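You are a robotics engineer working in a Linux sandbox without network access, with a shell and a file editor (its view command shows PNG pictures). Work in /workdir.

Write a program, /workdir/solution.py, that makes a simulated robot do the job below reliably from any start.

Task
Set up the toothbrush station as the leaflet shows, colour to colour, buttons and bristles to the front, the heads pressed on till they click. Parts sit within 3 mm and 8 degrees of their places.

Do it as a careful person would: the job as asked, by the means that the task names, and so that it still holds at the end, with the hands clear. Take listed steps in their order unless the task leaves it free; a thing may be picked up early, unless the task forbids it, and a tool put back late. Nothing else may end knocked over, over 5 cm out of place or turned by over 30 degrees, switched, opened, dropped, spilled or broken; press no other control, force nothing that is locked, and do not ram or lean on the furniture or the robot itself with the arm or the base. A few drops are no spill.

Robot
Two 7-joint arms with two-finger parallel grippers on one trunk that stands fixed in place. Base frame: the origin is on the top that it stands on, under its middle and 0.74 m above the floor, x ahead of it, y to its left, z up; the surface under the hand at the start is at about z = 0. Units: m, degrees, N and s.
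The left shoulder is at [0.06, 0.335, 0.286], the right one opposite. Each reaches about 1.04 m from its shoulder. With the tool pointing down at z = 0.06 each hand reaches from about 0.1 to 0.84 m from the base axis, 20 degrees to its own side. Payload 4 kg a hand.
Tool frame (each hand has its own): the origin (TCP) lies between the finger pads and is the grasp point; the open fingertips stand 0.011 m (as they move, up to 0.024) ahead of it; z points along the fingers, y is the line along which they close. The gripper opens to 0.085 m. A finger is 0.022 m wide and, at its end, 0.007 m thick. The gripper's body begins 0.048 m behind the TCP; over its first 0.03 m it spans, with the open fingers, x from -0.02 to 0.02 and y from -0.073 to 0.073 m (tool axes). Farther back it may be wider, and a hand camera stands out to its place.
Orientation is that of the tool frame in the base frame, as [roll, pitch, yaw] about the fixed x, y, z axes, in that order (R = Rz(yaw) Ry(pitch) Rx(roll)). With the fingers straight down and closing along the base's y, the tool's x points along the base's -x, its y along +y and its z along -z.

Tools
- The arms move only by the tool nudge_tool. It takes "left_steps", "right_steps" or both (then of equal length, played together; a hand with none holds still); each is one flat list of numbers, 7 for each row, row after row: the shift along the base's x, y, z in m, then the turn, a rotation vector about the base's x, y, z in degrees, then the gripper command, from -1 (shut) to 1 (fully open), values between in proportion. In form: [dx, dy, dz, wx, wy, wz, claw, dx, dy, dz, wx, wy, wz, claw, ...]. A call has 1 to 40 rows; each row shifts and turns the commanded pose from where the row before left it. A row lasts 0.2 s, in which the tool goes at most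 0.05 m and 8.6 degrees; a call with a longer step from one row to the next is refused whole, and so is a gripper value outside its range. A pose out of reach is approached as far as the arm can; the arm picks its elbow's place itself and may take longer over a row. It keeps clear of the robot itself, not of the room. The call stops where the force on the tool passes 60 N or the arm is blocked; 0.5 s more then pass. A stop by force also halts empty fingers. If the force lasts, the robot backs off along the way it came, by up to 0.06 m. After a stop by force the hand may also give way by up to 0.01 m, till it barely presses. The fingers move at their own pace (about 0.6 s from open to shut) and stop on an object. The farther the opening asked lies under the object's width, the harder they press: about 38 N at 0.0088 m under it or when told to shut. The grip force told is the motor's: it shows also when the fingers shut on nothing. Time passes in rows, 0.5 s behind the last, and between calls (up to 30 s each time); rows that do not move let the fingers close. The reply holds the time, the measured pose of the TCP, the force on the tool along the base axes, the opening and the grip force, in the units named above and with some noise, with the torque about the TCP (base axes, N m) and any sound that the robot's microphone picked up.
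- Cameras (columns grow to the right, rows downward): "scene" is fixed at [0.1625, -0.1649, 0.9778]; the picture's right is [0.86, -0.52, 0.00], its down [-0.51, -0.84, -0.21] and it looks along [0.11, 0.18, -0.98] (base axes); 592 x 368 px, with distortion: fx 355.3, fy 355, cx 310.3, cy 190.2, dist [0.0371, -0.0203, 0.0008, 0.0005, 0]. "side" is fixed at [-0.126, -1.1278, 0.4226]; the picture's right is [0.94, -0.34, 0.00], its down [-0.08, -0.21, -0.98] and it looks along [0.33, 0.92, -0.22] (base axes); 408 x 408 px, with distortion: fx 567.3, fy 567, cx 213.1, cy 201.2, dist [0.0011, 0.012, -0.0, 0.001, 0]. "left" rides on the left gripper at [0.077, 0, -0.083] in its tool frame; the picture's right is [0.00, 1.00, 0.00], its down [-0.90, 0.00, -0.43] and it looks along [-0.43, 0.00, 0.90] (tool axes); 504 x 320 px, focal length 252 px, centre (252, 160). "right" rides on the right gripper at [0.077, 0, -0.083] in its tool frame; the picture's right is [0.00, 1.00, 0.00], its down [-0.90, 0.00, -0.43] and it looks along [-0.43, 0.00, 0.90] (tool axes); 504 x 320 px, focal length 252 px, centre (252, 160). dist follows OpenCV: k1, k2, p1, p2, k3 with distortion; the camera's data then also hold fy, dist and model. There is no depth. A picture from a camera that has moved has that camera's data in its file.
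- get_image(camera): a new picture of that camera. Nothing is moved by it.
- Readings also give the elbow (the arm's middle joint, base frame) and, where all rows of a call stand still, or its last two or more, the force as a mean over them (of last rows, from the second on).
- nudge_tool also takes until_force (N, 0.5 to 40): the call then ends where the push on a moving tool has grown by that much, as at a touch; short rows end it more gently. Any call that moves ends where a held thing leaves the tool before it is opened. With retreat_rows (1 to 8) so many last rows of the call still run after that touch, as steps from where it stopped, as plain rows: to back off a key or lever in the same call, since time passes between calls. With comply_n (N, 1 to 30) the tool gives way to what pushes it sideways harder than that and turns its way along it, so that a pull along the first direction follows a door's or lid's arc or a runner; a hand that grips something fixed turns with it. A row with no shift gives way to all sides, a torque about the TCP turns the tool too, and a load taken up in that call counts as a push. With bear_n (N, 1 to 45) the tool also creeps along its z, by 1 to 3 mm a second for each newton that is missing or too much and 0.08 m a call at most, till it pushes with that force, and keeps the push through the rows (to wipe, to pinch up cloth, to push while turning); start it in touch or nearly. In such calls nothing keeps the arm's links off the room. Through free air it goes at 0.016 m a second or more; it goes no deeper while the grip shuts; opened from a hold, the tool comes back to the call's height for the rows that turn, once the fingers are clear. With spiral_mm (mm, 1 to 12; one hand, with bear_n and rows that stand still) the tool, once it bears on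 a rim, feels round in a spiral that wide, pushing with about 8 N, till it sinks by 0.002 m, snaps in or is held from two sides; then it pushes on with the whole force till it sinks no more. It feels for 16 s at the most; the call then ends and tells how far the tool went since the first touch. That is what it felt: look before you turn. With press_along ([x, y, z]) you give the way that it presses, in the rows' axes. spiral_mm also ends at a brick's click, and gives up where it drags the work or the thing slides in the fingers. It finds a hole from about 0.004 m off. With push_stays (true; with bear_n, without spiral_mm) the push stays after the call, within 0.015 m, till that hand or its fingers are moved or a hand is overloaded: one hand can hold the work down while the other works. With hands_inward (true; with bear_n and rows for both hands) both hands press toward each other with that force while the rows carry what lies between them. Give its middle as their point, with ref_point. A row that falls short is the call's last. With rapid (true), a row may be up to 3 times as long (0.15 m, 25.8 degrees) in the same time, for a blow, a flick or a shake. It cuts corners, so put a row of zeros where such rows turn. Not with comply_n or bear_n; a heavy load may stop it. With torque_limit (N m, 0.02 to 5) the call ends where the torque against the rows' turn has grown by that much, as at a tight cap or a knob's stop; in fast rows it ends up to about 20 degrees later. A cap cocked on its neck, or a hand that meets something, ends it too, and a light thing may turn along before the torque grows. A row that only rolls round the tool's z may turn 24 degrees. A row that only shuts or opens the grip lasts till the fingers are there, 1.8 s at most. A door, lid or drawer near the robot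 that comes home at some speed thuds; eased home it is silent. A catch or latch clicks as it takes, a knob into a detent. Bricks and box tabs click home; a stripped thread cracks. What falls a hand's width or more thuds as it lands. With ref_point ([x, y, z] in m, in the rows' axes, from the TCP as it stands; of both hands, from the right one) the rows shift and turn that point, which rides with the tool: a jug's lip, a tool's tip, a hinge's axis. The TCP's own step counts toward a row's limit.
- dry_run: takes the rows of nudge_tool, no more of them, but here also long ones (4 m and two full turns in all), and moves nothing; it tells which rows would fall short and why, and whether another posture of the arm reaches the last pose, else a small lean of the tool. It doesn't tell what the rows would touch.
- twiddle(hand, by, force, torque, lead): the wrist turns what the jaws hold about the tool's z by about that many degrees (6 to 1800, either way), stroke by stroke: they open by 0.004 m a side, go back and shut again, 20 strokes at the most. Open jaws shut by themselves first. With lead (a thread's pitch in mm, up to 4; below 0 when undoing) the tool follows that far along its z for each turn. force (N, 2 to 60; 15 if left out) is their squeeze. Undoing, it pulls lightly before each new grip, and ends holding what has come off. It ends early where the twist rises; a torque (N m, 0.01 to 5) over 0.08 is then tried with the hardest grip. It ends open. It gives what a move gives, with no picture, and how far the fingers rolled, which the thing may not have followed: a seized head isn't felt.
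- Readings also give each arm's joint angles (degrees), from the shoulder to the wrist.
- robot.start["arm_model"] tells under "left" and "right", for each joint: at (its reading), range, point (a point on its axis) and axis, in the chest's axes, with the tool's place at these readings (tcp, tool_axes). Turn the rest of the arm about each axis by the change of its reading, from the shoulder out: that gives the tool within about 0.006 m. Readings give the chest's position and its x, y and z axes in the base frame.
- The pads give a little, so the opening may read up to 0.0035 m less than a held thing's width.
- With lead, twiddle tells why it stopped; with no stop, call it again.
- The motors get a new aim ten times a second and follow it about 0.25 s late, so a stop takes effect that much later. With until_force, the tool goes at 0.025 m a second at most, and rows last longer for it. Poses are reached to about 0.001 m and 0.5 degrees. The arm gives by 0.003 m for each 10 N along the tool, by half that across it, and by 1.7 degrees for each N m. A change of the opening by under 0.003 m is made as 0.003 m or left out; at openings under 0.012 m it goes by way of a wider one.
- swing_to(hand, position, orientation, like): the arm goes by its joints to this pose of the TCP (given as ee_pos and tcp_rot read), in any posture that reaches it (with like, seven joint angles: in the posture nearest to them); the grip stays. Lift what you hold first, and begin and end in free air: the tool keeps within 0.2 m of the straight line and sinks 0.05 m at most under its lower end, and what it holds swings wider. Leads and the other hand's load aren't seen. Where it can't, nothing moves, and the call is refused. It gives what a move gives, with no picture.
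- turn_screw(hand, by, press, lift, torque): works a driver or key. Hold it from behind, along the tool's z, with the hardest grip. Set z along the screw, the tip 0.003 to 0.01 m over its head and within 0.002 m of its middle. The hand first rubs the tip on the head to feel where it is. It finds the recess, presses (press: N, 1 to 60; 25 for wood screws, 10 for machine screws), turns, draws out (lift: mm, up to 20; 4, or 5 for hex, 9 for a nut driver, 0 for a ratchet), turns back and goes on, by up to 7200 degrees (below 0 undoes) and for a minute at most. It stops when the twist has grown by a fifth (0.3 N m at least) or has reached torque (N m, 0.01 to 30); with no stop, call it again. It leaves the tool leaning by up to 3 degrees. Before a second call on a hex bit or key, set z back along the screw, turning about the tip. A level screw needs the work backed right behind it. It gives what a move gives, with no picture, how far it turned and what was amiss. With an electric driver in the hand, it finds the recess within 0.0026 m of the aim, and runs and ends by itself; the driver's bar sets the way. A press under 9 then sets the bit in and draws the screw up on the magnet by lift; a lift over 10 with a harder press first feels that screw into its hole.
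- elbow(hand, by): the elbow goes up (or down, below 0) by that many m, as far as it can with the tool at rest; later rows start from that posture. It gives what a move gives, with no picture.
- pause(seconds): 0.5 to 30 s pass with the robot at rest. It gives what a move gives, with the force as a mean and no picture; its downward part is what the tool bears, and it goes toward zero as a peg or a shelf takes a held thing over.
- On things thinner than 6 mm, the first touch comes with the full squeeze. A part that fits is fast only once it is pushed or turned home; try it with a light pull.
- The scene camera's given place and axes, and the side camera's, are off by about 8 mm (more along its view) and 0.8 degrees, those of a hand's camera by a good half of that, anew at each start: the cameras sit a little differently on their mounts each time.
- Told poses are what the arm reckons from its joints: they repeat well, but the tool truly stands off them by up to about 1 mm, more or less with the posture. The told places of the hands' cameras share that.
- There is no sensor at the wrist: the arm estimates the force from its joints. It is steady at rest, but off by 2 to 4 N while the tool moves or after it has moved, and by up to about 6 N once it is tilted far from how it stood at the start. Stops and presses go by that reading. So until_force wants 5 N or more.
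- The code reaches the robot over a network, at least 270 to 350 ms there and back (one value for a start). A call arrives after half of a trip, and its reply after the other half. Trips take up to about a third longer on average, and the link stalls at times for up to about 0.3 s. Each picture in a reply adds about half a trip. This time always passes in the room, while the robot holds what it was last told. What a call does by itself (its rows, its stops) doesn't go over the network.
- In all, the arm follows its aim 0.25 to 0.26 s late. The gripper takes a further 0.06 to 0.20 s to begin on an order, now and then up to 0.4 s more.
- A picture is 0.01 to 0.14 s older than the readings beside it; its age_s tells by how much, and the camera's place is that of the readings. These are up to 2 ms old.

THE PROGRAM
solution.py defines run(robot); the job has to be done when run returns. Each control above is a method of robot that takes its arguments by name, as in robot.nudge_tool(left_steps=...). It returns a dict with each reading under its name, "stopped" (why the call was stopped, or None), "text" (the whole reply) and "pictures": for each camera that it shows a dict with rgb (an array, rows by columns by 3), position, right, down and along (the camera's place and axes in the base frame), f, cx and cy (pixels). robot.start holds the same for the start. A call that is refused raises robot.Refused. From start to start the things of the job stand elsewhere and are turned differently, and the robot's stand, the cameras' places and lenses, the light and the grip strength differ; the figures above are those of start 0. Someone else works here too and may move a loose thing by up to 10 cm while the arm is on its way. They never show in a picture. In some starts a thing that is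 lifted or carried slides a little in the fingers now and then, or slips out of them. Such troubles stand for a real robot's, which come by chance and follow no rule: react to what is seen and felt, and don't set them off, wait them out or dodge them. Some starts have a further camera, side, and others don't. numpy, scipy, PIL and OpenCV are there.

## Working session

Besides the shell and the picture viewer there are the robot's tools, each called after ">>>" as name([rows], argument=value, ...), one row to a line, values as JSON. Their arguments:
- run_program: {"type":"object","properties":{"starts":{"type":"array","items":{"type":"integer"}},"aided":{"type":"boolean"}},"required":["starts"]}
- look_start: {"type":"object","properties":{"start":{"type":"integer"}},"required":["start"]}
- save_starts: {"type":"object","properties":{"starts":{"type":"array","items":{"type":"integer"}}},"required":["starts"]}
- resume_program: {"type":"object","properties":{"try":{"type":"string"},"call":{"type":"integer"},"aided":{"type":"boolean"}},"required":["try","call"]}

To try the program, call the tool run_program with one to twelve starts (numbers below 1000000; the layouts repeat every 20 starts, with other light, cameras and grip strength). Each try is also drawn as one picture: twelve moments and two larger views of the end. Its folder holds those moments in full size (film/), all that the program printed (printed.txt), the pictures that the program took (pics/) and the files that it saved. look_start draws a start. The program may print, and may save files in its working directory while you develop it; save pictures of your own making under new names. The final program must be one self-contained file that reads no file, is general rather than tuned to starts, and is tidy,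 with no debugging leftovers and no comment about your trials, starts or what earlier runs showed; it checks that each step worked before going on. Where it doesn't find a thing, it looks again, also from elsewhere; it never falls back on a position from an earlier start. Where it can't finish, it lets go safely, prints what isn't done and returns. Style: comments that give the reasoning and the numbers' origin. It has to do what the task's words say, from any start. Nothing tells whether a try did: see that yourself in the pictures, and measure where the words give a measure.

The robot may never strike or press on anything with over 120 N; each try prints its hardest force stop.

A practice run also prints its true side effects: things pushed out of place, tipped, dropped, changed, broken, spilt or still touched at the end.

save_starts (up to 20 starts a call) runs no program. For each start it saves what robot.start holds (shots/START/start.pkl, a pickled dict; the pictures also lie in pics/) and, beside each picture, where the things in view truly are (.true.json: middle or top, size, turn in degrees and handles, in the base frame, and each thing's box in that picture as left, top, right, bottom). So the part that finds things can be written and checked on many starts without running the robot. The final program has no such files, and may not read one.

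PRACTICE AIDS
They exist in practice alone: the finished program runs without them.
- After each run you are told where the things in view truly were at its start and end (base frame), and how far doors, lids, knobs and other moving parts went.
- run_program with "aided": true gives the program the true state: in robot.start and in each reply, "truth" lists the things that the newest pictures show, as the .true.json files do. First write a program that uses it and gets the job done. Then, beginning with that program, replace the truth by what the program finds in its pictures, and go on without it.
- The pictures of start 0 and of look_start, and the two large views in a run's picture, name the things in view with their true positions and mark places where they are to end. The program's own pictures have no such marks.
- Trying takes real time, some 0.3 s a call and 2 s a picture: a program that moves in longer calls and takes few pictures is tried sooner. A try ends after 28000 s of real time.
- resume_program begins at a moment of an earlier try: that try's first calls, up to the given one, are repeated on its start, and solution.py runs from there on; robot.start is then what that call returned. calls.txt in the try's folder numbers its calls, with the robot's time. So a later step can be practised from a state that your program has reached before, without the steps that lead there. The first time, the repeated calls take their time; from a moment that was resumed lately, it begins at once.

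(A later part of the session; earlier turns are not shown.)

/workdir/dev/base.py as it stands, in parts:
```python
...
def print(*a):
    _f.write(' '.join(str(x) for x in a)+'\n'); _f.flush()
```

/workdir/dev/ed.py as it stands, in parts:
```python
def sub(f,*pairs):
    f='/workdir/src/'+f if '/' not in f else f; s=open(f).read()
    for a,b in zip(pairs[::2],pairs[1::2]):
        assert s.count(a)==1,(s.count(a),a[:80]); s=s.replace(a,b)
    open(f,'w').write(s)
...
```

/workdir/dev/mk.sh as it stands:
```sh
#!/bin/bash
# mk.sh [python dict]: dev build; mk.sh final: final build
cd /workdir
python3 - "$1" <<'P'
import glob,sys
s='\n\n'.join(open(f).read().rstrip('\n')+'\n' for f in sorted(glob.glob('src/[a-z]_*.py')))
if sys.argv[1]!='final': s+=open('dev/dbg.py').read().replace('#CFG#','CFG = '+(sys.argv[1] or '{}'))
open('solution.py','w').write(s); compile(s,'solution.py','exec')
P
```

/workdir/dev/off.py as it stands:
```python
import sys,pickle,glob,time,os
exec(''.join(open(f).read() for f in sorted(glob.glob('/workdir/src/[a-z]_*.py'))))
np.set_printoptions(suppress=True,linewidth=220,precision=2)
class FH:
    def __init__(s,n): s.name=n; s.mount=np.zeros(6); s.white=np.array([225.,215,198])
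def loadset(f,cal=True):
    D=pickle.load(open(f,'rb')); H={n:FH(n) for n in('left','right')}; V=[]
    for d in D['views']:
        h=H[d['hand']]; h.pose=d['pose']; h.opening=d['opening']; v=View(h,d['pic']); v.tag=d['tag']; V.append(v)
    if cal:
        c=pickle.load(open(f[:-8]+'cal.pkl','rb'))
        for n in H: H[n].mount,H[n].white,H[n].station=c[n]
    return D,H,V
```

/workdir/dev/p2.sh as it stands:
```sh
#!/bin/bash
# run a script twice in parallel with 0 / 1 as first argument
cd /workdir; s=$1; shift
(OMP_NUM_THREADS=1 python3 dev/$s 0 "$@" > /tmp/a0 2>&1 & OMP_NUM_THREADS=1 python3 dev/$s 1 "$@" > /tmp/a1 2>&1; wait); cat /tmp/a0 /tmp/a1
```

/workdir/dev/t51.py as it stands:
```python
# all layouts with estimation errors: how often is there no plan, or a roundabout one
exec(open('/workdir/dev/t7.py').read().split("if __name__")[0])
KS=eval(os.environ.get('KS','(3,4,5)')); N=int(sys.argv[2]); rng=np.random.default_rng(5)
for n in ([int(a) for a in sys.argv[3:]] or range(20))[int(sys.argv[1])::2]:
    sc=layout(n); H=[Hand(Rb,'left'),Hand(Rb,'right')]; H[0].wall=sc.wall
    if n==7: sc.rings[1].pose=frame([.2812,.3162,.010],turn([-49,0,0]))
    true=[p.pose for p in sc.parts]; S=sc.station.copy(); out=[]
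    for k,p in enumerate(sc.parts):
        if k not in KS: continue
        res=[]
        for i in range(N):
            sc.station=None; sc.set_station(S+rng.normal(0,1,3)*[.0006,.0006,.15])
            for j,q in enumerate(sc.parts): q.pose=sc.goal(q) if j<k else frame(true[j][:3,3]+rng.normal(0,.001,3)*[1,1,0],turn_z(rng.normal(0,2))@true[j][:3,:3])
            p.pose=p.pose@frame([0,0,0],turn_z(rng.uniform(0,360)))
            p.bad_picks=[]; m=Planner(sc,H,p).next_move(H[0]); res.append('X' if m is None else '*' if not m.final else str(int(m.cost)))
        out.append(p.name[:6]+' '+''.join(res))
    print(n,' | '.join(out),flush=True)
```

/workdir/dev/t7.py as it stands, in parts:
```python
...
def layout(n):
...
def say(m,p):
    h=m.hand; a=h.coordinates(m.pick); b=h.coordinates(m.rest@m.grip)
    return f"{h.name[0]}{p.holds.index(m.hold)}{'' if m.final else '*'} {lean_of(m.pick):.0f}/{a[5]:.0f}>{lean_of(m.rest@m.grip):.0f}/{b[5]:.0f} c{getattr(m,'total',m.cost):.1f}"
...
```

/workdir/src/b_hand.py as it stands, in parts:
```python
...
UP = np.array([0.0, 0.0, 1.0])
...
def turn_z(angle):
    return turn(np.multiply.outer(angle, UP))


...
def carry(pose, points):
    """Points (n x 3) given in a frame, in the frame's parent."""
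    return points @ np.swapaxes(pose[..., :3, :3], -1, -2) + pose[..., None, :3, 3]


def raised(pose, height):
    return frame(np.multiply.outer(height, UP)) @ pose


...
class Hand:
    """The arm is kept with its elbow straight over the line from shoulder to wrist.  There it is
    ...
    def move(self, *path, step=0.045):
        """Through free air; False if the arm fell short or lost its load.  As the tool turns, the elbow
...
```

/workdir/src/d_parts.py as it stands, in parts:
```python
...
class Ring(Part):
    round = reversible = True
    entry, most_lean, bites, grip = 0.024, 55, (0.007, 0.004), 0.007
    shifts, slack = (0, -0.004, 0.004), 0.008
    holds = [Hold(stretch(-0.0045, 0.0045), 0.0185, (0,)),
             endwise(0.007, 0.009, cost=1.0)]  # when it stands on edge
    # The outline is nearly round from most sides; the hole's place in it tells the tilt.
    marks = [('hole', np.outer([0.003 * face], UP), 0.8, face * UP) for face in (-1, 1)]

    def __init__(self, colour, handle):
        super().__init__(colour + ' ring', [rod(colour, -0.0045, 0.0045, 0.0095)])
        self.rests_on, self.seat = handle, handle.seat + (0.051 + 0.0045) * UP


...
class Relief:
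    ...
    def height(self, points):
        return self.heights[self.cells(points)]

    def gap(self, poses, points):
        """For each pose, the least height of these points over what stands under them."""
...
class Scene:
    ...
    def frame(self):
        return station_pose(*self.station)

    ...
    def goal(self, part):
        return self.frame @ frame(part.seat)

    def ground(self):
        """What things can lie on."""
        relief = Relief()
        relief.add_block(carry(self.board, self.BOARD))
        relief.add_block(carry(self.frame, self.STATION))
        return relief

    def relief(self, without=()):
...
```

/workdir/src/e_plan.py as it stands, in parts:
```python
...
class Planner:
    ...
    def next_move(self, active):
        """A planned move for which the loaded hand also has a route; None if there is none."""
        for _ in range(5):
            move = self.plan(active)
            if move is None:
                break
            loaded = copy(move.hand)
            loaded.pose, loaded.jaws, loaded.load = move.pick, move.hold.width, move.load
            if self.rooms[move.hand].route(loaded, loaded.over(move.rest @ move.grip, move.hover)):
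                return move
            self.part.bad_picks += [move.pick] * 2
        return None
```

```bash
cd /workdir && cat src/b_hand.py; cat dev/t7.py
```

```text
# ---------------------------------------------------------------------------------------------
# Poses
# ---------------------------------------------------------------------------------------------
UP = np.array([0.0, 0.0, 1.0])
DOWN = np.diag([-1.0, 1.0, -1.0])  # fingers down, closing along y, camera on the robot's side


def turn(vector):
    """Rotation matrices from rotation vectors in degrees."""
    return Rotation.from_rotvec(np.array(vector, float), degrees=True).as_matrix()


def turn_z(angle):
    return turn(np.multiply.outer(angle, UP))


def unit(vectors):
    return vectors / np.linalg.norm(vectors, axis=-1, keepdims=True)


def angle_between(a, b):
    return np.degrees(np.arccos(np.clip(np.sum(a * b, axis=-1), -1, 1)))


def upright_turn(axis):
    """Rotation vector of the shortest turn that takes the vertical to this axis."""
    return unit(np.cross(UP, axis) + [1e-9, 0, 0]) * angle_between(axis, UP)[..., None]


def frame(place, axes=np.eye(3)):
    """Homogeneous transforms (also many at once)."""
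    shape = np.broadcast_shapes(np.shape(place)[:-1], np.shape(axes)[:-2])
    result = np.zeros(shape + (4, 4))
    result[..., :3, :3], result[..., :3, 3], result[..., 3, 3] = axes, place, 1
    return result


def carry(pose, points):
    """Points (n x 3) given in a frame, in the frame's parent."""
    return points @ np.swapaxes(pose[..., :3, :3], -1, -2) + pose[..., None, :3, 3]


def raised(pose, height):
    return frame(np.multiply.outer(height, UP)) @ pose


def tool_pose(coordinates):
    """From (x, y, z, lean about x, lean about y, yaw): DOWN is first yawed, then leant."""
    q = np.array(coordinates, float)
    flat = q.reshape(-1, 6)
    axes = turn(flat[:, [3, 4, 4]] * [1, 1, 0]) @ turn_z(flat[:, 5]) @ DOWN
    return frame(q[..., :3], axes.reshape(q.shape[:-1] + (3, 3)))


def lean_of(poses):
    return angle_between(poses[..., :3, 2], -UP)


def combinations(*values):
    return [grid.ravel() for grid in np.meshgrid(*[np.array(v, float) for v in values], indexing='ij')]


def ramp(value, low, high):
    return np.clip((value - low) / (high - low), 0, 1)


# ---------------------------------------------------------------------------------------------
# The gripper (tool frame)
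# ---------------------------------------------------------------------------------------------
FULL_OPENING = 0.085
PAD_HALF_WIDTH, PAD_LENGTH = 0.011, 0.0375
CAMERA_PLACE = np.array([0.077, 0.0, -0.083])
CAMERA_ALONG = np.array([-0.43, 0.0, 0.90])
WRIST_BACK, UPPER_ARM, FOREARM = 0.31, 0.421, 0.314  # from the arm model
FOOT_ZONE = 0.06  # the robot keeps its gripper this far from the axis of an arm's foot, but for near the table


def fingertip(opening):
    """How far the fingertips stand ahead of the TCP: they swing on 57.5 mm links."""
    return np.sqrt(0.0575 ** 2 - (opening / 2 - 0.0057) ** 2) - 0.033


def box_corners(x, y, z):
    return np.array([[a, b, c] for a in x for b in y for c in z], float)


def finger_blocks(opening):
    """Both fingers as convex blocks, each a pair of rectangles (x range, y range, z)."""
    inner, tip = opening / 2, fingertip(opening)
    pad, link = (-PAD_HALF_WIDTH, PAD_HALF_WIDTH), (-0.0195, 0.0195)
    blocks = [
        [(pad, (inner, inner + 0.007), tip), (pad, (inner, inner + 0.013), tip - 0.006)],
        [(pad, (inner, inner + 0.013), tip - 0.006), (pad, (inner, inner + 0.014), tip - 0.034)],
        [((-0.0135, 0.0135), (inner + 0.002, inner + 0.016), tip - 0.034),
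         ((-0.0135, 0.0135), (inner + 0.002, inner + 0.030), tip - 0.051)],
        [((-0.0135, 0.0135), (inner + 0.015, inner + 0.030), tip - 0.051),
         ((-0.0135, 0.0135), (0.040, 0.073), -0.076)],
        [(link, (inner + 0.002, inner + 0.014), tip - 0.038), (link, (0.006, 0.020), -0.075)],
    ]
    return blocks + [[(x, (-y[1], -y[0]), z) for x, y, z in block] for block in blocks]


def spaced(low, high, spacing):
    return np.linspace(low, high, int(np.ceil(np.max(np.abs(np.subtract(high, low))) / spacing)) + 1)


def block_points(blocks, spacing):
    """Points on the surfaces of such blocks."""
    points = []
    for block in blocks:
        layers = spaced(*[np.r_[x, y, z] for x, y, z in block], spacing)
        for number, (x0, x1, y0, y1, z) in enumerate(layers):
            points += [(x, y, z) for x in spaced(x0, x1, spacing) for y in spaced(y0, y1, spacing)
                       if number in (0, len(layers) - 1) or x in (x0, x1) or y in (y0, y1)]
    return np.array(points)


@lru_cache(maxsize=None)
def finger_points(opening):
    return block_points(finger_blocks(opening), 0.007)


def body_points():
    boxes = [((-0.02, 0.02), (-0.042, 0.042), (-0.048, -0.078)),  # palm
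             ((0.04, 0.10), (-0.02, 0.02), (-0.074, -0.112)),  # camera
             ((-0.062, -0.033), (-0.015, 0.015), (-0.08, -0.122)),  # cable plug
             ((0.03, 0.075), (-0.045, 0.045), (-0.17, -0.20))]  # wrist module
    around = np.linspace(0, 2 * np.pi, 24, endpoint=False)
    tube = [(r * np.cos(a), r * np.sin(a), z) for a in around for r, z in
            [(0.03, -0.076)] + [(0.042 if z > -0.15 else 0.047, z) for z in spaced(-0.076, -0.36, 0.018)]]
    return np.vstack([block_points([[(x, y, z) for z in ends] for x, y, ends in boxes], 0.013), tube])


BODY_POINTS = body_points()


# ---------------------------------------------------------------------------------------------
# One arm with its gripper and camera
# ---------------------------------------------------------------------------------------------
class Hand:
    """The arm is kept with its elbow straight over the line from shoulder to wrist.  There it is
    clear of the wall, and its joints follow from the tool's pose alone."""

    def __init__(self, robot, name):
        self.robot, self.name = robot, name
        self.side = 1 if name == 'left' else -1
        self.shoulder = np.array([0.06, 0.335 * self.side, 0.286])
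        self.model = {key: np.array(values) for key, values in robot.start['arm_model'][name].items()}
        # At the park the last joint is in mid-range, and the upper arm leans clear of its upright dead point.
        self.park = tool_pose([0.44, 0.36 * self.side, 0.36, 0, 0, 180])
        self.mount = np.zeros(6)  # the camera's shift (m) and turn (rad) from its told place
        self.white = np.array([225.0, 215.0, 198.0])  # under warm room light, until it is measured
        self.wall = 0.47  # y of the wall on the left: as near as it may be, until the station is found
        self.jaws = FULL_OPENING  # the opening that is asked for
        self.load = None  # points of the held part, in the tool frame
        self.clicked = False  # whether a click was heard since the last grasp
        self.take_reply(robot.start)

    def take_reply(self, reply):
        axes = Rotation.from_euler('xyz', reply[self.name + '_tcp_rot'], degrees=True).as_matrix()
        self.pose = frame(reply[self.name + '_ee_pos'], axes)
        self.opening = reply[self.name + '_opening']
        self.squeeze = reply[self.name + '_finger_force']
        self.elbow = np.array(reply[self.name + '_elbow'], float)
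        self.joints = np.array(reply[self.name + '_joint angles'], float)
        self.stopped = reply.get('stopped')
        self.clicked |= any('heard' in line and ('snap' in line or 'click' in line)
                            for line in reply.get('text', '').splitlines())

    def call(self, control, **arguments):
        """A call that is refused moves nothing, and counts as stopped."""
        try:
            self.take_reply(control(**arguments))
        except self.robot.Refused:
            self.stopped = 'refused'

    def posture(self, poses):
        """For tool poses: the way from shoulder to wrist, the elbow's place, the wrist's bend (below
        0 where it would fold the other way) and the last joint's angle."""
        along = poses[..., :3, 2]
        reach = poses[..., :3, 3] - WRIST_BACK * along - self.shoulder
        length = np.linalg.norm(reach, axis=-1, keepdims=True)
        line = reach / length
        across = unit(np.cross(line, UP))
        share = np.clip((FOREARM ** 2 + length ** 2 - UPPER_ARM ** 2) / (2 * FOREARM * length), -1, 1)
        forearm = line * share - np.cross(across, line) * np.sqrt(1 - share ** 2)
        hinge = np.cross(along, forearm)
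        bend = angle_between(forearm, along) * np.sign(np.sum(hinge * across, axis=-1))
        twist = np.arctan2(-np.sum(hinge * poses[..., :3, 0], axis=-1), np.sum(hinge * poses[..., :3, 1], axis=-1))
        return reach, self.shoulder + reach - FOREARM * forearm, bend, np.degrees(twist)

    def strain(self, poses):
        """0 for an easy pose, up to 1 at the end of what the arm is asked for, more beyond that.  The
        elbow folds to a reach of 0.25 m, the wrist bends to 117 degrees, the last joint turns to 175.
        The links have to pass 0.1 m in front of the camera mast, which stands at the origin."""
        reach, elbow, bend, twist = self.posture(poses)
        length = np.linalg.norm(reach, axis=-1)
        inmost = self.shoulder + reach / np.maximum(1, -reach[..., 1:2] / self.shoulder[1])  # up to the middle
        from_mast = np.maximum(inmost[..., 0], inmost[..., 1] * self.side)
        return np.max([np.zeros_like(length), (0.31 - length) / 0.04, (length - 0.66) / 0.05,
                       (25 - bend) / 15, (bend - 95) / 15, (abs(twist) - 120) / 40,
                       (elbow[..., 1] - self.wall + 0.16) / 0.075, (0.14 - from_mast) / 0.04], axis=0)

    def links(self, joints):
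        """For these joint angles, the frames that carry the arm model's seven joints and its tool."""
        links = [frame(self.shoulder * UP)]  # the chest
        for point, axis, angle in zip(self.model['point'], self.model['axis'], joints - self.model['at']):
            links.append(links[-1] @ frame(point, turn(axis * angle)) @ frame(-point))
        return np.array(links)

    def elbow_forecast(self, poses):
        """The elbow's y at these poses, if the arm follows them with the least turning of its joints."""
        joints, forecast = self.joints, []
        for pose in poses:
            for _ in range(2):
                links = self.links(joints)
                tool = links[7] @ frame(self.model['tcp'], self.model['tool_axes'].T)
                points = carry(links[:7], self.model['point'][:, None])[:, 0]
                axes = np.einsum('nij,nj->ni', links[:7, :3, :3], self.model['axis'])
                jacobian = np.c_[np.cross(axes, tool[:3, 3] - points), axes].T
                spin = Rotation.from_matrix(pose[:3, :3] @ tool[:3, :3].T).as_rotvec()
                change = np.linalg.pinv(jacobian, 0.005) @ np.r_[pose[:3, 3] - tool[:3, 3], spin]
                joints = np.clip(joints + np.degrees(change), *self.model['range'].T)
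            forecast.append(points[3, 1])
        return np.array(forecast)

    def coordinates(self, pose):
        """The inverse of tool_pose.  Paths are straight in these, so the yaw is counted in the same
        turn as the last joint: then no path crosses that joint's end."""
        lean = upright_turn(-pose[..., :3, 2])
        level = turn(-lean) @ pose[..., :3, :3] @ DOWN
        reach, _, _, twist = self.posture(pose)
        about = 180 + np.degrees(np.arctan2(reach[..., 1], reach[..., 0])) + twist
        yaw = about + (np.degrees(np.arctan2(level[..., 1, 0], level[..., 0, 0])) - about + 180) % 360 - 180
        return np.concatenate([pose[..., :3, 3], lean[..., :2], yaw[..., None]], axis=-1)

    def between(self, start, end, step, angle):
        """Poses from just after start to end, at most a step (m) and an angle apart."""
        a, b = self.coordinates(start), self.coordinates(end)
        swing = np.linalg.norm(b[3:5] - a[3:5]) + abs(b[5] - a[5])
        count = int(max(1, np.ceil(np.linalg.norm(b[:3] - a[:3]) / step), np.ceil(swing / angle)))
        return list(tool_pose(np.linspace(a, b, count + 1)[1:]))

    def over(self, pose, height):
        """The pose raised, and moved outward if the fingers or the load are in the zone round the foot."""
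        points = np.vstack([finger_points(self.jaws)] + ([] if self.load is None else [self.load]))
        lack = FOOT_ZONE + 0.009 - np.linalg.norm((carry(pose, points) - self.shoulder)[:, :2], axis=1).min()
        return frame(max(0, lack) * unit((pose[:3, 3] - self.shoulder) * [1, 1, 0])) @ raised(pose, height)

    def nudge(self, poses, **options):
        steps = []
        for last, pose in zip([self.pose, *poses], poses):
            spin = Rotation.from_matrix(pose[:3, :3] @ last[:3, :3].T).as_rotvec(degrees=True)
            steps += [*(pose[:3, 3] - last[:3, 3]), *spin, 2 * self.jaws / FULL_OPENING - 1]
        self.call(self.robot.nudge_tool, **{self.name + '_steps': [float(v) for v in steps]}, **options)

    def holding(self):
        """Empty fingers go on to the opening that was asked for."""
        return self.opening > self.jaws + 0.003 and self.squeeze > 5

    def move(self, *path, step=0.045):
        """Through free air; False if the arm fell short or lost its load.  As the tool turns, the elbow
        swings aside by up to 2 mm a degree, and near the arm's dead point by more than that.  The rows
        are split so that it can be put back in time."""
        step, angle = (step, 8.3) if self.load is None else (min(step, 0.02), 5)
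        poses, limit = [self.pose], self.wall - 0.07  # 0.04 m from the wall the elbow would touch it
        for start, end in zip([self.pose, *path], path):
            if not np.allclose(start, end, atol=0.0005):  # a still row keeps the corner from being cut
                poses += self.between(start, end, step, angle) + [end]
        while len(poses) > 2:
            ahead, before = np.array(poses[:-1]), self.elbow[1]
            turned = np.cumsum(Rotation.from_matrix(ahead[1:, :3, :3] @ ahead[:-1, :3, :3].swapaxes(1, 2)).magnitude())
            elbows = self.posture(ahead)[1][:, 1]
            worst = np.maximum.accumulate(np.maximum(before + elbows[1:] - elbows[0] + 0.002 * np.degrees(turned),
                                                     self.elbow_forecast(ahead[1:]) + 0.015))
            count = np.clip(np.sum((worst < limit) & (np.degrees(turned) < 130)), 1, 39)
            self.nudge(poses[:count + 1])  # the first row makes up for what the last call missed
            poses = poses[count:]
            if self.stopped or self.miss(poses[0]) > 0.012 or (self.load is not None and not self.holding()):
                return False
            if np.linalg.norm(self.elbow - self.posture(self.pose)[1]) > 0.14:
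                self.call(self.robot.elbow, hand=self.name, by=0.1)
            if self.elbow[1] > max(limit - 0.05, self.posture(self.pose)[1][1] + 0.01):
                self.tuck_elbow()
            if self.elbow[1] > max(limit, before + 0.002):
                return False
        return True

    def tuck_elbow(self):
        """Swing the elbow up to 60 mm away from the wall.  If no joint turns by over 45 degrees, the tool
        strays by 5 mm at most on the way."""
        def places(joints):
            """Three points of the tool and the elbow's y, which is given less weight."""
            links = self.links(joints)
            elbow = carry(links[3], self.model['point'])[3]
            return np.r_[carry(links[7], self.model['tcp'] + 0.1 * np.eye(3)).ravel(), 0.2 * elbow[1]]

        wanted = places(self.joints) - np.r_[np.zeros(9), 0.2 * 0.06]
        change = least_squares(lambda joints: places(joints) - wanted, self.joints, x_scale=10).x - self.joints
        self.swing(self.pose, self.joints + change / max(1, abs(change).max() / 45))

    def feel(self, target, force, step=0.002):
        """Toward the target until something pushes back with this force; True if it did.  A stop comes
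        0.25 s late, so at 2 mm a row the push grows by another 8 N."""
        poses = self.between(self.pose, target, step, 4)
        for first in range(0, len(poses), 40):
            self.nudge(poses[first:first + 40], until_force=force)
            if self.stopped:
                return True
        return False

    def miss(self, target):
        """How far off the tool is, at the TCP or at the ends of what it may hold."""
        points = np.array([[0, 0, 0], [0, 0, 0.12], [0.05, 0, 0]])
        return np.linalg.norm(carry(self.pose, points) - carry(target, points), axis=1).max()

    def trim(self, target, point=(0, 0, 0)):
        """Bring this point (tool frame) to where the target has it.  The joints' friction leaves 0.5 mm
        at random after every move, so only what is well over that is worth another try."""
        for tolerance in (0.0009, 0.0014, 0.0025):
            if np.linalg.norm((self.pose - target) @ np.r_[point, 1]) < tolerance:
                return True
            if tolerance < 0.002:
                self.nudge(self.between(self.pose, target, 0.01, 4))
        return False

    def set_jaws(self, opening):
        self.jaws = float(np.clip(opening, 0, FULL_OPENING))
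        self.nudge([self.pose] * 2)

    def wound_up(self):
        """While the upper arm is about upright, joints 1 and 3 may turn against each other toward their
        ends.  At the park they can be turned back without a wide swing."""
        return abs(self.joints[[0, 2]]).max() > 125

    def swing(self, pose, joints):
        angles = Rotation.from_matrix(pose[:3, :3]).as_euler('xyz', degrees=True)
        self.call(self.robot.swing_to, hand=self.name, position=pose[:3, 3].tolist(),
                  orientation=angles.tolist(), like=[float(angle) for angle in joints])

    def swing_to_park(self):
        """From any posture to the one that the paths are planned for."""
        self.move(raised(self.pose, max(0, self.park[2, 3] - self.pose[2, 3])), step=0.03)
        self.swing(self.park, [0, 10, 0, 80, 0, 90, 0])
        if self.stopped:
            self.move(self.park)

    def picture(self):
        return View(self, self.robot.get_image(camera=self.name)['pictures'][self.name])


def looking_at(point, distance, lean_x=0.0, lean_y=0.0, yaw=180.0):
    """The tool poses that have this point in the middle of the hand camera's picture."""
    distance, *angles = np.broadcast_arrays(distance, 0, 0, 0, lean_x, lean_y, yaw)
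    offset = CAMERA_PLACE + np.multiply.outer(distance, CAMERA_ALONG)
    return frame(point) @ tool_pose(np.stack(angles, axis=-1)) @ frame(-offset)

# offline planner test on the true layouts
exec(open('/workdir/dev/off.py').read())
import re
st=pickle.load(open('/workdir/shots/8/start.pkl','rb'))
Rb=type('R',(),dict(start=st))()
def layout(n):
    b=open('/workdir/dev/tr.txt').read().split('--- ')[1+n].strip().split('\n')[1:]
    T=[(m[1],np.array(eval(m[2])),float(m[4]),float(m[5])) for m in (re.match(r'\s*(.*?) (\[.*?\]) (\[.*?\]) (\S+) (\S+)',l) for l in b)]
    sc=Scene(); S=[t for t in T if 'station' in t[0]][0][1]; sc.set_station([S[0],S[1],0]); hs=list(sc.heads)
    for name,c,yaw,tilt in T:
        if 'head' in name: p=hs.pop(0); p.pose=frame(c+[.0035,0,0])
        elif 'handle' in name or 'ring' in name or 'timer' in name:
            p=[p for p in sc.parts if p.name==name.replace(' brush','')][0]; R=np.eye(3)
            if 0<tilt<180: R=turn([0,-tilt,0]) if not (n==10 and 'timer' in name) else turn([tilt,0,0])
            if 'ring' in name and tilt==90: R=turn_z(yaw)@R
            p.pose=frame(c,R)
            if tilt in(0,90,180): u=p.underside(p.pose); p.pose[2,3]=u+BOARD_TOP*(c[2]-u>.0045)
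            if n==7 and 'orange brush ring' in name: p.pose=frame([.2812,.3162,.010],turn([-49,0,0]))
        else: continue
        if p.stand is not None: sc.stands.append(p.stand+np.r_[p.pose[:2,3],0])
    return sc
def say(m,p):
    h=m.hand; a=h.coordinates(m.pick); b=h.coordinates(m.rest@m.grip)
    return f"{h.name[0]}{p.holds.index(m.hold)}{'' if m.final else '*'} {lean_of(m.pick):.0f}/{a[5]:.0f}>{lean_of(m.rest@m.grip):.0f}/{b[5]:.0f} c{getattr(m,'total',m.cost):.1f}"
if __name__=='__main__':
  for n in map(int,sys.argv[1:]):
    sc=layout(n); H=[Hand(Rb,'left'),Hand(Rb,'right')]; act=H[0]; H[0].wall=sc.wall; out=[]; t0=time.time()
    for p in sc.parts:
        for k in range(3):
            m=Planner(sc,H,p).next_move(act)
            if m is None: out.append(p.name+' NONE'); break
            act=h=m.hand; p.bad_picks=[]; h.pose=m.pick; h.jaws=m.hold.width; h.load=carry(np.linalg.inv(m.grip),p.skin[::7])
            r=Room(sc,h,[p]).route(h,h.over(m.rest@m.grip,p.entry+.008)); h.load=None
            out.append(say(m,p)+(' NOROUTE' if r is None else f' z{r[0][2,3]-m.pick[2,3]:.2f}')); p.pose=m.rest
            if m.final: break
    print(n,f'{time.time()-t0:.0f}s',' | '.join(out),flush=True)
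```

```bash
cd /workdir && time dev/p2.sh t51.py 8 11 10 5 0 19 7
```

```text
11 pink r 2XXX2XXX | orange 00000000 | blue r 22222222
5 pink r 00000000 | orange 11111111 | blue r 00000000
19 pink r ******** | orange 00000000 | blue r 00000000
10 pink r 11111121 | orange ******** | blue r X1111111
0 pink r 00000000 | orange 00000000 | blue r 00000000
7 pink r 00000000 | orange 11111111 | blue r 00000000
real	1m22.257s
user	2m12.450s
sys	0m12.533s
```

```bash
cd /workdir && cp -r src dev/src_038 && cat dev/ed.py dev/t22.py dev/t44.py && python3 - <<'E'
exec(open('/workdir/dev/ed.py').read())
sub('d_parts.py',"shifts, slack = (0, -0.004, 0.004), 0.008","shifts, slack = (0, -0.004, 0.004, -0.007, 0.007), 0.008  # the pads are wider than it")
sub('e_plan.py','''        """A planned move for which the loaded hand also has a route; None if there is none."""
        for _ in range(5):''','''        """A planned move for which the loaded hand also has a route; None if there is none."""
        part = self.part
        if part.round:  # its azimuths are to count from jaws that are level, and square to the board's edges
            level = self.scene.board[:3, 1] if abs(part.pose[2, 2]) > 0.95 else np.cross(UP, part.pose[:3, 2])
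            x, y = level @ part.pose[:3, :2]
            part.pose = part.pose @ frame([0, 0, 0], turn_z(np.degrees(np.arctan2(-x, y))))
        for _ in range(5):''',"self.part.bad_picks += [move.pick] * 2","part.bad_picks += [move.pick] * 2")
E
dev/mk.sh final; time dev/p2.sh t51.py 8 11 10 5 0 19 7
```

```text
def sub(f,*pairs):
    f='/workdir/src/'+f if '/' not in f else f; s=open(f).read()
    for a,b in zip(pairs[::2],pairs[1::2]):
        assert s.count(a)==1,(s.count(a),a[:80]); s=s.replace(a,b)
    open(f,'w').write(s)
def span(f,a,b,new):
    f='/workdir/src/'+f if '/' not in f else f; s=open(f).read(); i=s.index(a); j=s.index(b,i) if b else len(s)
    open(f,'w').write(s[:i]+new+s[j:])
# random drops: plans and routes
exec(open('/workdir/dev/t7.py').read().split("if __name__")[0])
seed=int(sys.argv[1]); N=int(sys.argv[2]); rng=np.random.default_rng(seed+int(sys.argv[3]) if len(sys.argv)>3 else seed); out=[]
def drop(sc,p):
    while True:
        R=turn_z(rng.uniform(0,360))
        lying=rng.random()<(0.25 if isinstance(p,Ring) else 0.9)
        if lying: R=R@turn([0,90,0])@turn_z(rng.choice([0,90,180,270]) if isinstance(p,Handle) else rng.choice([90,180,270,rng.uniform(0,360)]))
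        if lying and isinstance(p,Head):
            R=turn_z(rng.uniform(0,360))@[turn([0,92,0])@turn_z(90),turn([0,92,0])@turn_z(270),turn([0,83,0])@turn_z(180),turn([0,95,0])][rng.integers(4)]
        S=sc.station; q=frame([rng.uniform(.1,S[0]+.165),S[1]+rng.uniform(-.36,.36),0],R); q=raised(q,-sc.ground().gap(q,p.hull))
        w=carry(q,p.skin); g=sc.ground().height(w)
        if sc.relief([p]).gap(q,p.skin)>-.0005 and np.ptp(g)<.002: return q
for i in range(N):
    n=int(rng.integers(20)); sc=layout(n); H=[Hand(Rb,'left'),Hand(Rb,'right')]; H[0].wall=sc.wall; k=int(rng.choice([0,1,2,3,4,5,6,7,8,6,7,8,9,9]))
    for p in sc.parts[:k]: p.pose=sc.goal(p)
    p=sc.parts[k]; p.pose=drop(sc,p); act=H[int(rng.integers(2))]; t0=time.time(); rec=dict(n=n,k=k,pose=p.pose.copy(),moves=[]); txt=[]
    for j in range(6):
        m=Planner(sc,H,p).next_move(act)
        if m is None: txt.append('NONE'); break
        act=h=m.hand; p.bad_picks=[]; h.pose=h.park; h.jaws=m.opening
        height=carry(p.pose,p.hull)[:,2].max()+.02-carry(m.pick,finger_points(m.opening))[:,2].min()
        a=Room(sc,h).route(h,h.over(m.pick,height))
        h.pose=m.pick; h.jaws=m.hold.width; h.load=carry(np.linalg.inv(m.grip),p.skin[::7])
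        b=Room(sc,h,[p]).route(h,h.over(m.rest@m.grip,p.entry+.02 if m.final else m.stop+.012)); h.load=None
        txt.append(say(m,p)+(' NOROUTE1' if a is None else '')+(' NOROUTE2' if b is None else '')); p.pose=frame(m.rest[:3,3]+rng.normal(0,.002,3)*[1,1,0],turn_z(rng.normal(0,3))@m.rest[:3,:3])
        if a and b: rec['moves'].append(dict(hand=h.name,a=a+[m.pick],b=b+[raised(m.rest@m.grip,m.stop)],opening=m.opening,width=m.hold.width))
        h.pose=h.park
        if m.final: break
    rec['txt']=txt; out.append(rec)
    print(n,p.name,rec['pose'][:3,3].round(3).tolist(),rec['pose'][:3,2].round(2),f'{time.time()-t0:.0f}s',' | '.join(txt),flush=True)
pickle.dump(out,open(f'/workdir/dev/drops{seed}.pkl','wb'))
exec(open('/workdir/dev/t7.py').read().split("if __name__")[0])
R=[r for s in (0,1) for r in pickle.load(open(f'/workdir/dev/drops{s}.pkl','rb')) if 'NONE' in r['txt']]
ims=[]
for r in R:
    sc=layout(r['n']); H=[Hand(Rb,'left'),Hand(Rb,'right')]; H[0].wall=sc.wall
    for p in sc.parts[:r['k']]: p.pose=sc.goal(p)
    p=sc.parts[r['k']]; p.pose=r['pose']; P=Planner(sc,H,p)
    M=[[P.picks(h,hd,False) for hd in p.holds] for h in H]; allm=[m for a in M for b in a for m in b]
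    print(r['n'],p.pose[:3,3].round(3),p.pose[:3,2].round(2),sc.station[:2],[[len(b) for b in a] for a in M],'aside',[len(P.aside(allm,l)) if allm else 0 for l in (False,True)],'leans',sorted({int(lean_of(m.pick)) for m in allm})[:8])
    rel=sc.relief(); i,j=rel.cells(p.pose[:3,3]); im=np.clip(np.sqrt(np.pad(rel.heights,80)[i:i+160,j:j+160]/.2)*255,0,255).astype(np.uint8)[::-1,::-1]; ims.append(cv2.resize(im,None,fx=2,fy=2,interpolation=0))
while len(ims)%4: ims.append(ims[0]*0)
cv2.imwrite('/workdir/dev/m.png',np.vstack([np.hstack(ims[i:i+4]) for i in range(0,len(ims),4)]))
11 pink r 00000000 | orange 00000000 | blue r 22222222
5 pink r 00000000 | orange 11111111 | blue r 00000000
19 pink r ******** | orange 00000000 | blue r 00000000
10 pink r 11111111 | orange ******** | blue r 11111111
0 pink r 00000000 | orange 00000000 | blue r 00000000
7 pink r 00000000 | orange 11111111 | blue r 00000000
real	2m7.979s
user	3m15.332s
sys	0m18.231s
```

```bash
cd /workdir && cat > dev/t52.py <<'E'
# rings / timer touching things, with estimation errors
exec(open('/workdir/dev/t7.py').read().split("if __name__")[0])
seed=int(sys.argv[1]); N=int(sys.argv[2]); rng=np.random.default_rng(seed+int(sys.argv[3])); KS=eval(os.environ.get('KS','(3,4,5)')); out=[]
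def touching(sc,p):
    rel=sc.relief([p]); gr=sc.ground()
    while True:
        S=sc.station; q=frame([rng.uniform(.12,S[0]+.14),S[1]+rng.uniform(-.36,.36),0],turn_z(rng.uniform(0,360))); q=raised(q,-gr.gap(q,p.hull))
        w=carry(q,p.skin)
        if not(rel.gap(q,p.skin)>-.0005 and np.ptp(gr.height(w))<.002): continue
        d=turn_z(rng.uniform(0,360))[:,0]*.001
        for i in range(40):
            r=frame(d)@q
            if rel.gap(r,p.skin)<-.0005: return r
            if np.ptp(gr.height(carry(r,p.skin)))>.002: break
            q=r
for i in range(N):
    n=int(rng.integers(20)); sc=layout(n); H=[Hand(Rb,'left'),Hand(Rb,'right')]; H[0].wall=sc.wall; k=int(rng.choice(KS))
    for p in sc.parts[:k]: p.pose=sc.goal(p)
    p=sc.parts[k]; p.pose=touching(sc,p); rec=dict(n=n,k=k,pose=p.pose.copy()); t0=time.time()
    m=Planner(sc,H,p).next_move(H[0]); rec['txt']=[say(m,p) if m else 'NONE']; out.append(rec)
    print(n,p.name,(p.pose[:3,3]-np.r_[sc.station[:2],0]).round(3),rec['txt'][0],f'{time.time()-t0:.0f}s',flush=True)
pickle.dump(out,open(f'/workdir/dev/drops{seed}.pkl','wb'))
E
time dev/p2.sh t52.py 30 100
```

```text
15 blue ring [0.11 0.34 0.  ] l0 10/90>10/90 c0.3 2s
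10 blue ring [0.04 0.17 0.01] l0 10/180>10/180 c0.6 1s
17 pink ring [0.11 0.34 0.  ] l0 10/90>10/90 c0.3 1s
12 orange ring [-0.12  0.16  0.01] r0 0/270>0/270 c0.2 2s
17 orange ring [0.01 0.34 0.  ] l0 20/90>20/90 c1.3 1s
2 blue ring [ 0.05 -0.15  0.01] l0 10/135>10/135 c0.7 2s
6 orange ring [-0.14  0.24  0.  ] r0 10/180>10/180 c0.4 1s
11 blue ring [0.04 0.15 0.01] l0 5/180>5/180 c0.5 2s
5 blue ring [-0.14 -0.32  0.  ] NONE 1s
0 blue ring [-0.05 -0.34  0.  ] r0 30/90>30/90 c1.8 1s
12 pink ring [-0.04 -0.34  0.  ] r0 25/270>25/270 c1.7 1s
19 orange ring [0.04 0.34 0.  ] l0 15/90>15/90 c0.4 1s
9 pink ring [0.1  0.3  0.01] l0 0/180>0/180 c0.4 1s
8 blue ring [-0.14  0.09  0.  ] l0 10/180>10/180 c0.4 1s
18 orange ring [-0.14 -0.09  0.  ] r0 20/180>20/180 c2.2 1s
15 pink ring [-0.14  0.06  0.  ] r0 0/180>0/180 c0.9 1s
0 blue ring [ 0.14 -0.34  0.  ] r0 0/270>0/270 c0.8 1s
4 orange ring [ 0.05 -0.3   0.01] r0 10/255>10/255 c1.3 1s
8 blue ring [ 0.06 -0.07  0.01] l0 10/180>10/180 c1.4 1s
5 pink ring [0.1  0.25 0.01] l0 0/180>0/180 c0.4 1s
13 pink ring [-0.05 -0.11  0.01] r0 10/195>10/195 c0.4 1s
18 orange ring [-0.14  0.06  0.  ] l0 0/180>0/180 c0.5 1s
2 pink ring [ 0.05 -0.21  0.01] r0 0/120>0/120 c1.9 1s
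0 pink ring [0.04 0.22 0.01] l0 5/180>5/180 c0.5 1s
5 orange ring [0.07 0.26 0.01] NONE 2s
3 orange ring [-0.05 -0.04  0.01] NONE 2s
17 blue ring [-0.18 -0.3   0.  ] NONE 1s
10 orange ring [ 0.04 -0.12  0.01] l0 0/105>0/105 c0.1 1s
13 blue ring [0.1  0.14 0.01] l0 0/165>0/165 c0.1 1s
12 blue ring [ 0.05 -0.21  0.01] r0 0/120>0/120 c1.8 1s
6 blue ring [ 0.06 -0.1   0.01] r0 0/180>0/180 c0.8 1s
15 blue ring [-0.14  0.14  0.  ] l0 15/180>15/180 c0.4 1s
4 pink ring [0.1  0.19 0.01] l0 0/180>0/180 c0.5 1s
4 pink ring [ 0.04 -0.29  0.01] r0 0/210>0/210 c1.3 1s
3 orange ring [-0.06  0.34  0.  ] NONE 1s
0 orange ring [0.04 0.28 0.01] l0 5/180>5/180 c0.5 1s
14 pink ring [ 0.02 -0.12  0.01] l0 0/90>0/90 c0.5 1s
13 blue ring [ 0.04 -0.15  0.01] r0 10/135>10/135 c0.8 1s
0 pink ring [ 0.   -0.12  0.01] NONE 2s
11 pink ring [0.04 0.32 0.01] l0 10/135>10/135 c0.3 1s
13 pink ring [-0.14 -0.27  0.  ] r0 30/180>30/180 c1.5 1s
14 blue ring [0.06 0.06 0.01] l0 10/180>10/180 c1.7 2s
12 pink ring [-0.14  0.06  0.  ] l0 10/180>10/180 c0.3 1s
7 pink ring [-0.14 -0.1   0.  ] l0 15/180>15/180 c0.4 1s
19 pink ring [0.04 0.23 0.01] l0 5/180>5/180 c0.5 1s
0 orange ring [ 0.06 -0.24  0.01] NONE 1s
15 blue ring [0.06 0.08 0.01] l0 10/180>10/180 c1.7 1s
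5 pink ring [-0.14  0.02  0.  ] l0 5/180>5/180 c0.2 1s
3 blue ring [ 0.06 -0.18  0.01] NONE 2s
5 orange ring [-0.05 -0.07  0.01] NONE 2s
4 blue ring [ 0.06 -0.01  0.01] l0 10/180>10/180 c1.7 1s
17 pink ring [ 0.07 -0.15  0.01] l0 5/255>5/240 c0.9 1s
10 pink ring [-0.14  0.05  0.  ] r0 10/180>10/180 c0.4 1s
0 orange ring [0.04 0.15 0.01] l0 0/180>0/180 c0.4 1s
7 blue ring [-0.22 -0.2   0.  ] l0 20/240>20/240 c0.8 1s
4 orange ring [-0.08 -0.09  0.01] l0 10/165>10/165 c1.4 1s
4 blue ring [0.04 0.18 0.01] l0 5/180>5/180 c0.5 1s
4 blue ring [ 0.06 -0.24  0.01] NONE 2s
17 blue ring [ 0.01 -0.02  0.04] NONE 2s
2 blue ring [ 0.02 -0.    0.04] NONE 3s
real	0m39.077s
user	1m7.369s
sys	0m8.271s
```

```bash
cd /workdir && OMP_NUM_THREADS=1 python3 dev/t44.py; grep -n "STATION_TOP\|SOCKET_FLOOR\|BOARD_TOP" src/c_view.py | head -5
```

```text
5 [ 0.16 -0.44  0.  ] [0. 0. 1.] [ 0.3  -0.12] [[0, 0], [0, 0]] aside [0, 0] leans []
5 [0.37 0.14 0.01] [0. 0. 1.] [ 0.3  -0.12] [[0, 0], [0, 0]] aside [0, 0] leans []
3 [ 0.2  -0.01  0.01] [0. 0. 1.] [0.25 0.03] [[0, 0], [0, 0]] aside [0, 0] leans []
17 [ 0.12 -0.32  0.  ] [0. 0. 1.] [ 0.3  -0.02] [[0, 0], [0, 0]] aside [0, 0] leans []
3 [0.19 0.37 0.  ] [0. 0. 1.] [0.25 0.03] [[0, 0], [0, 0]] aside [0, 0] leans []
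0 [ 0.3  -0.19  0.01] [0. 0. 1.] [ 0.3  -0.07] [[0, 0], [0, 0]] aside [0, 0] leans []
0 [ 0.36 -0.31  0.01] [0. 0. 1.] [ 0.3  -0.07] [[0, 0], [0, 0]] aside [0, 0] leans []
3 [ 0.31 -0.15  0.01] [0. 0. 1.] [0.25 0.03] [[0, 0], [0, 0]] aside [0, 0] leans []
5 [ 0.25 -0.18  0.01] [0. 0. 1.] [ 0.3  -0.12] [[0, 0], [0, 0]] aside [0, 0] leans []
4 [ 0.36 -0.21  0.01] [0. 0. 1.] [0.3  0.03] [[0, 0], [0, 0]] aside [0, 0] leans []
17 [ 0.31 -0.04  0.04] [0. 0. 1.] [ 0.3  -0.02] [[0, 0], [0, 0]] aside [0, 0] leans []
2 [0.32 0.03 0.04] [0. 0. 1.] [0.3  0.03] [[0, 0], [0, 0]] aside [0, 0] leans []
101:BOARD_TOP, SOCKET_FLOOR, STATION_TOP = 0.009, 0.017, 0.033
113:    points = [np.c_[places * FRAME_HALF + [0, y], np.full(4 * count, STATION_TOP)] for y in SOCKETS.values()]
```

View /workdir/dev/m.png

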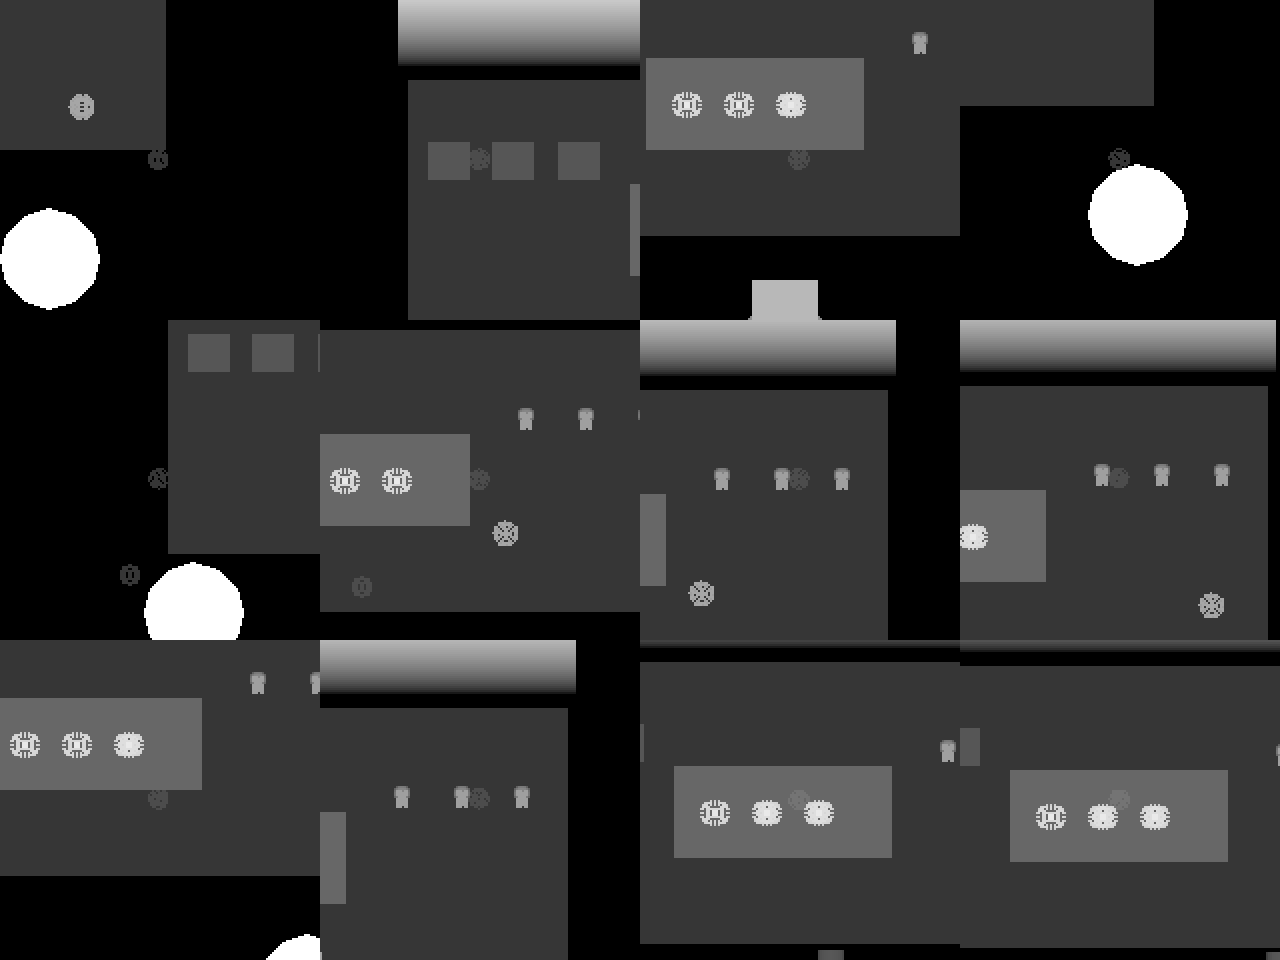

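```bash
cd /workdir && dev/mk.sh final && md5sum solution.py && awk 'length>120' solution.py | wc -l && python3 -c "import ast;ast.parse(open('solution.py').read())" && cp solution.py dev/final_039.py && cp -r src dev/src_039
```

```text
3babab1a911576bea49e85ba7ce9b2f8  solution.py
0
```

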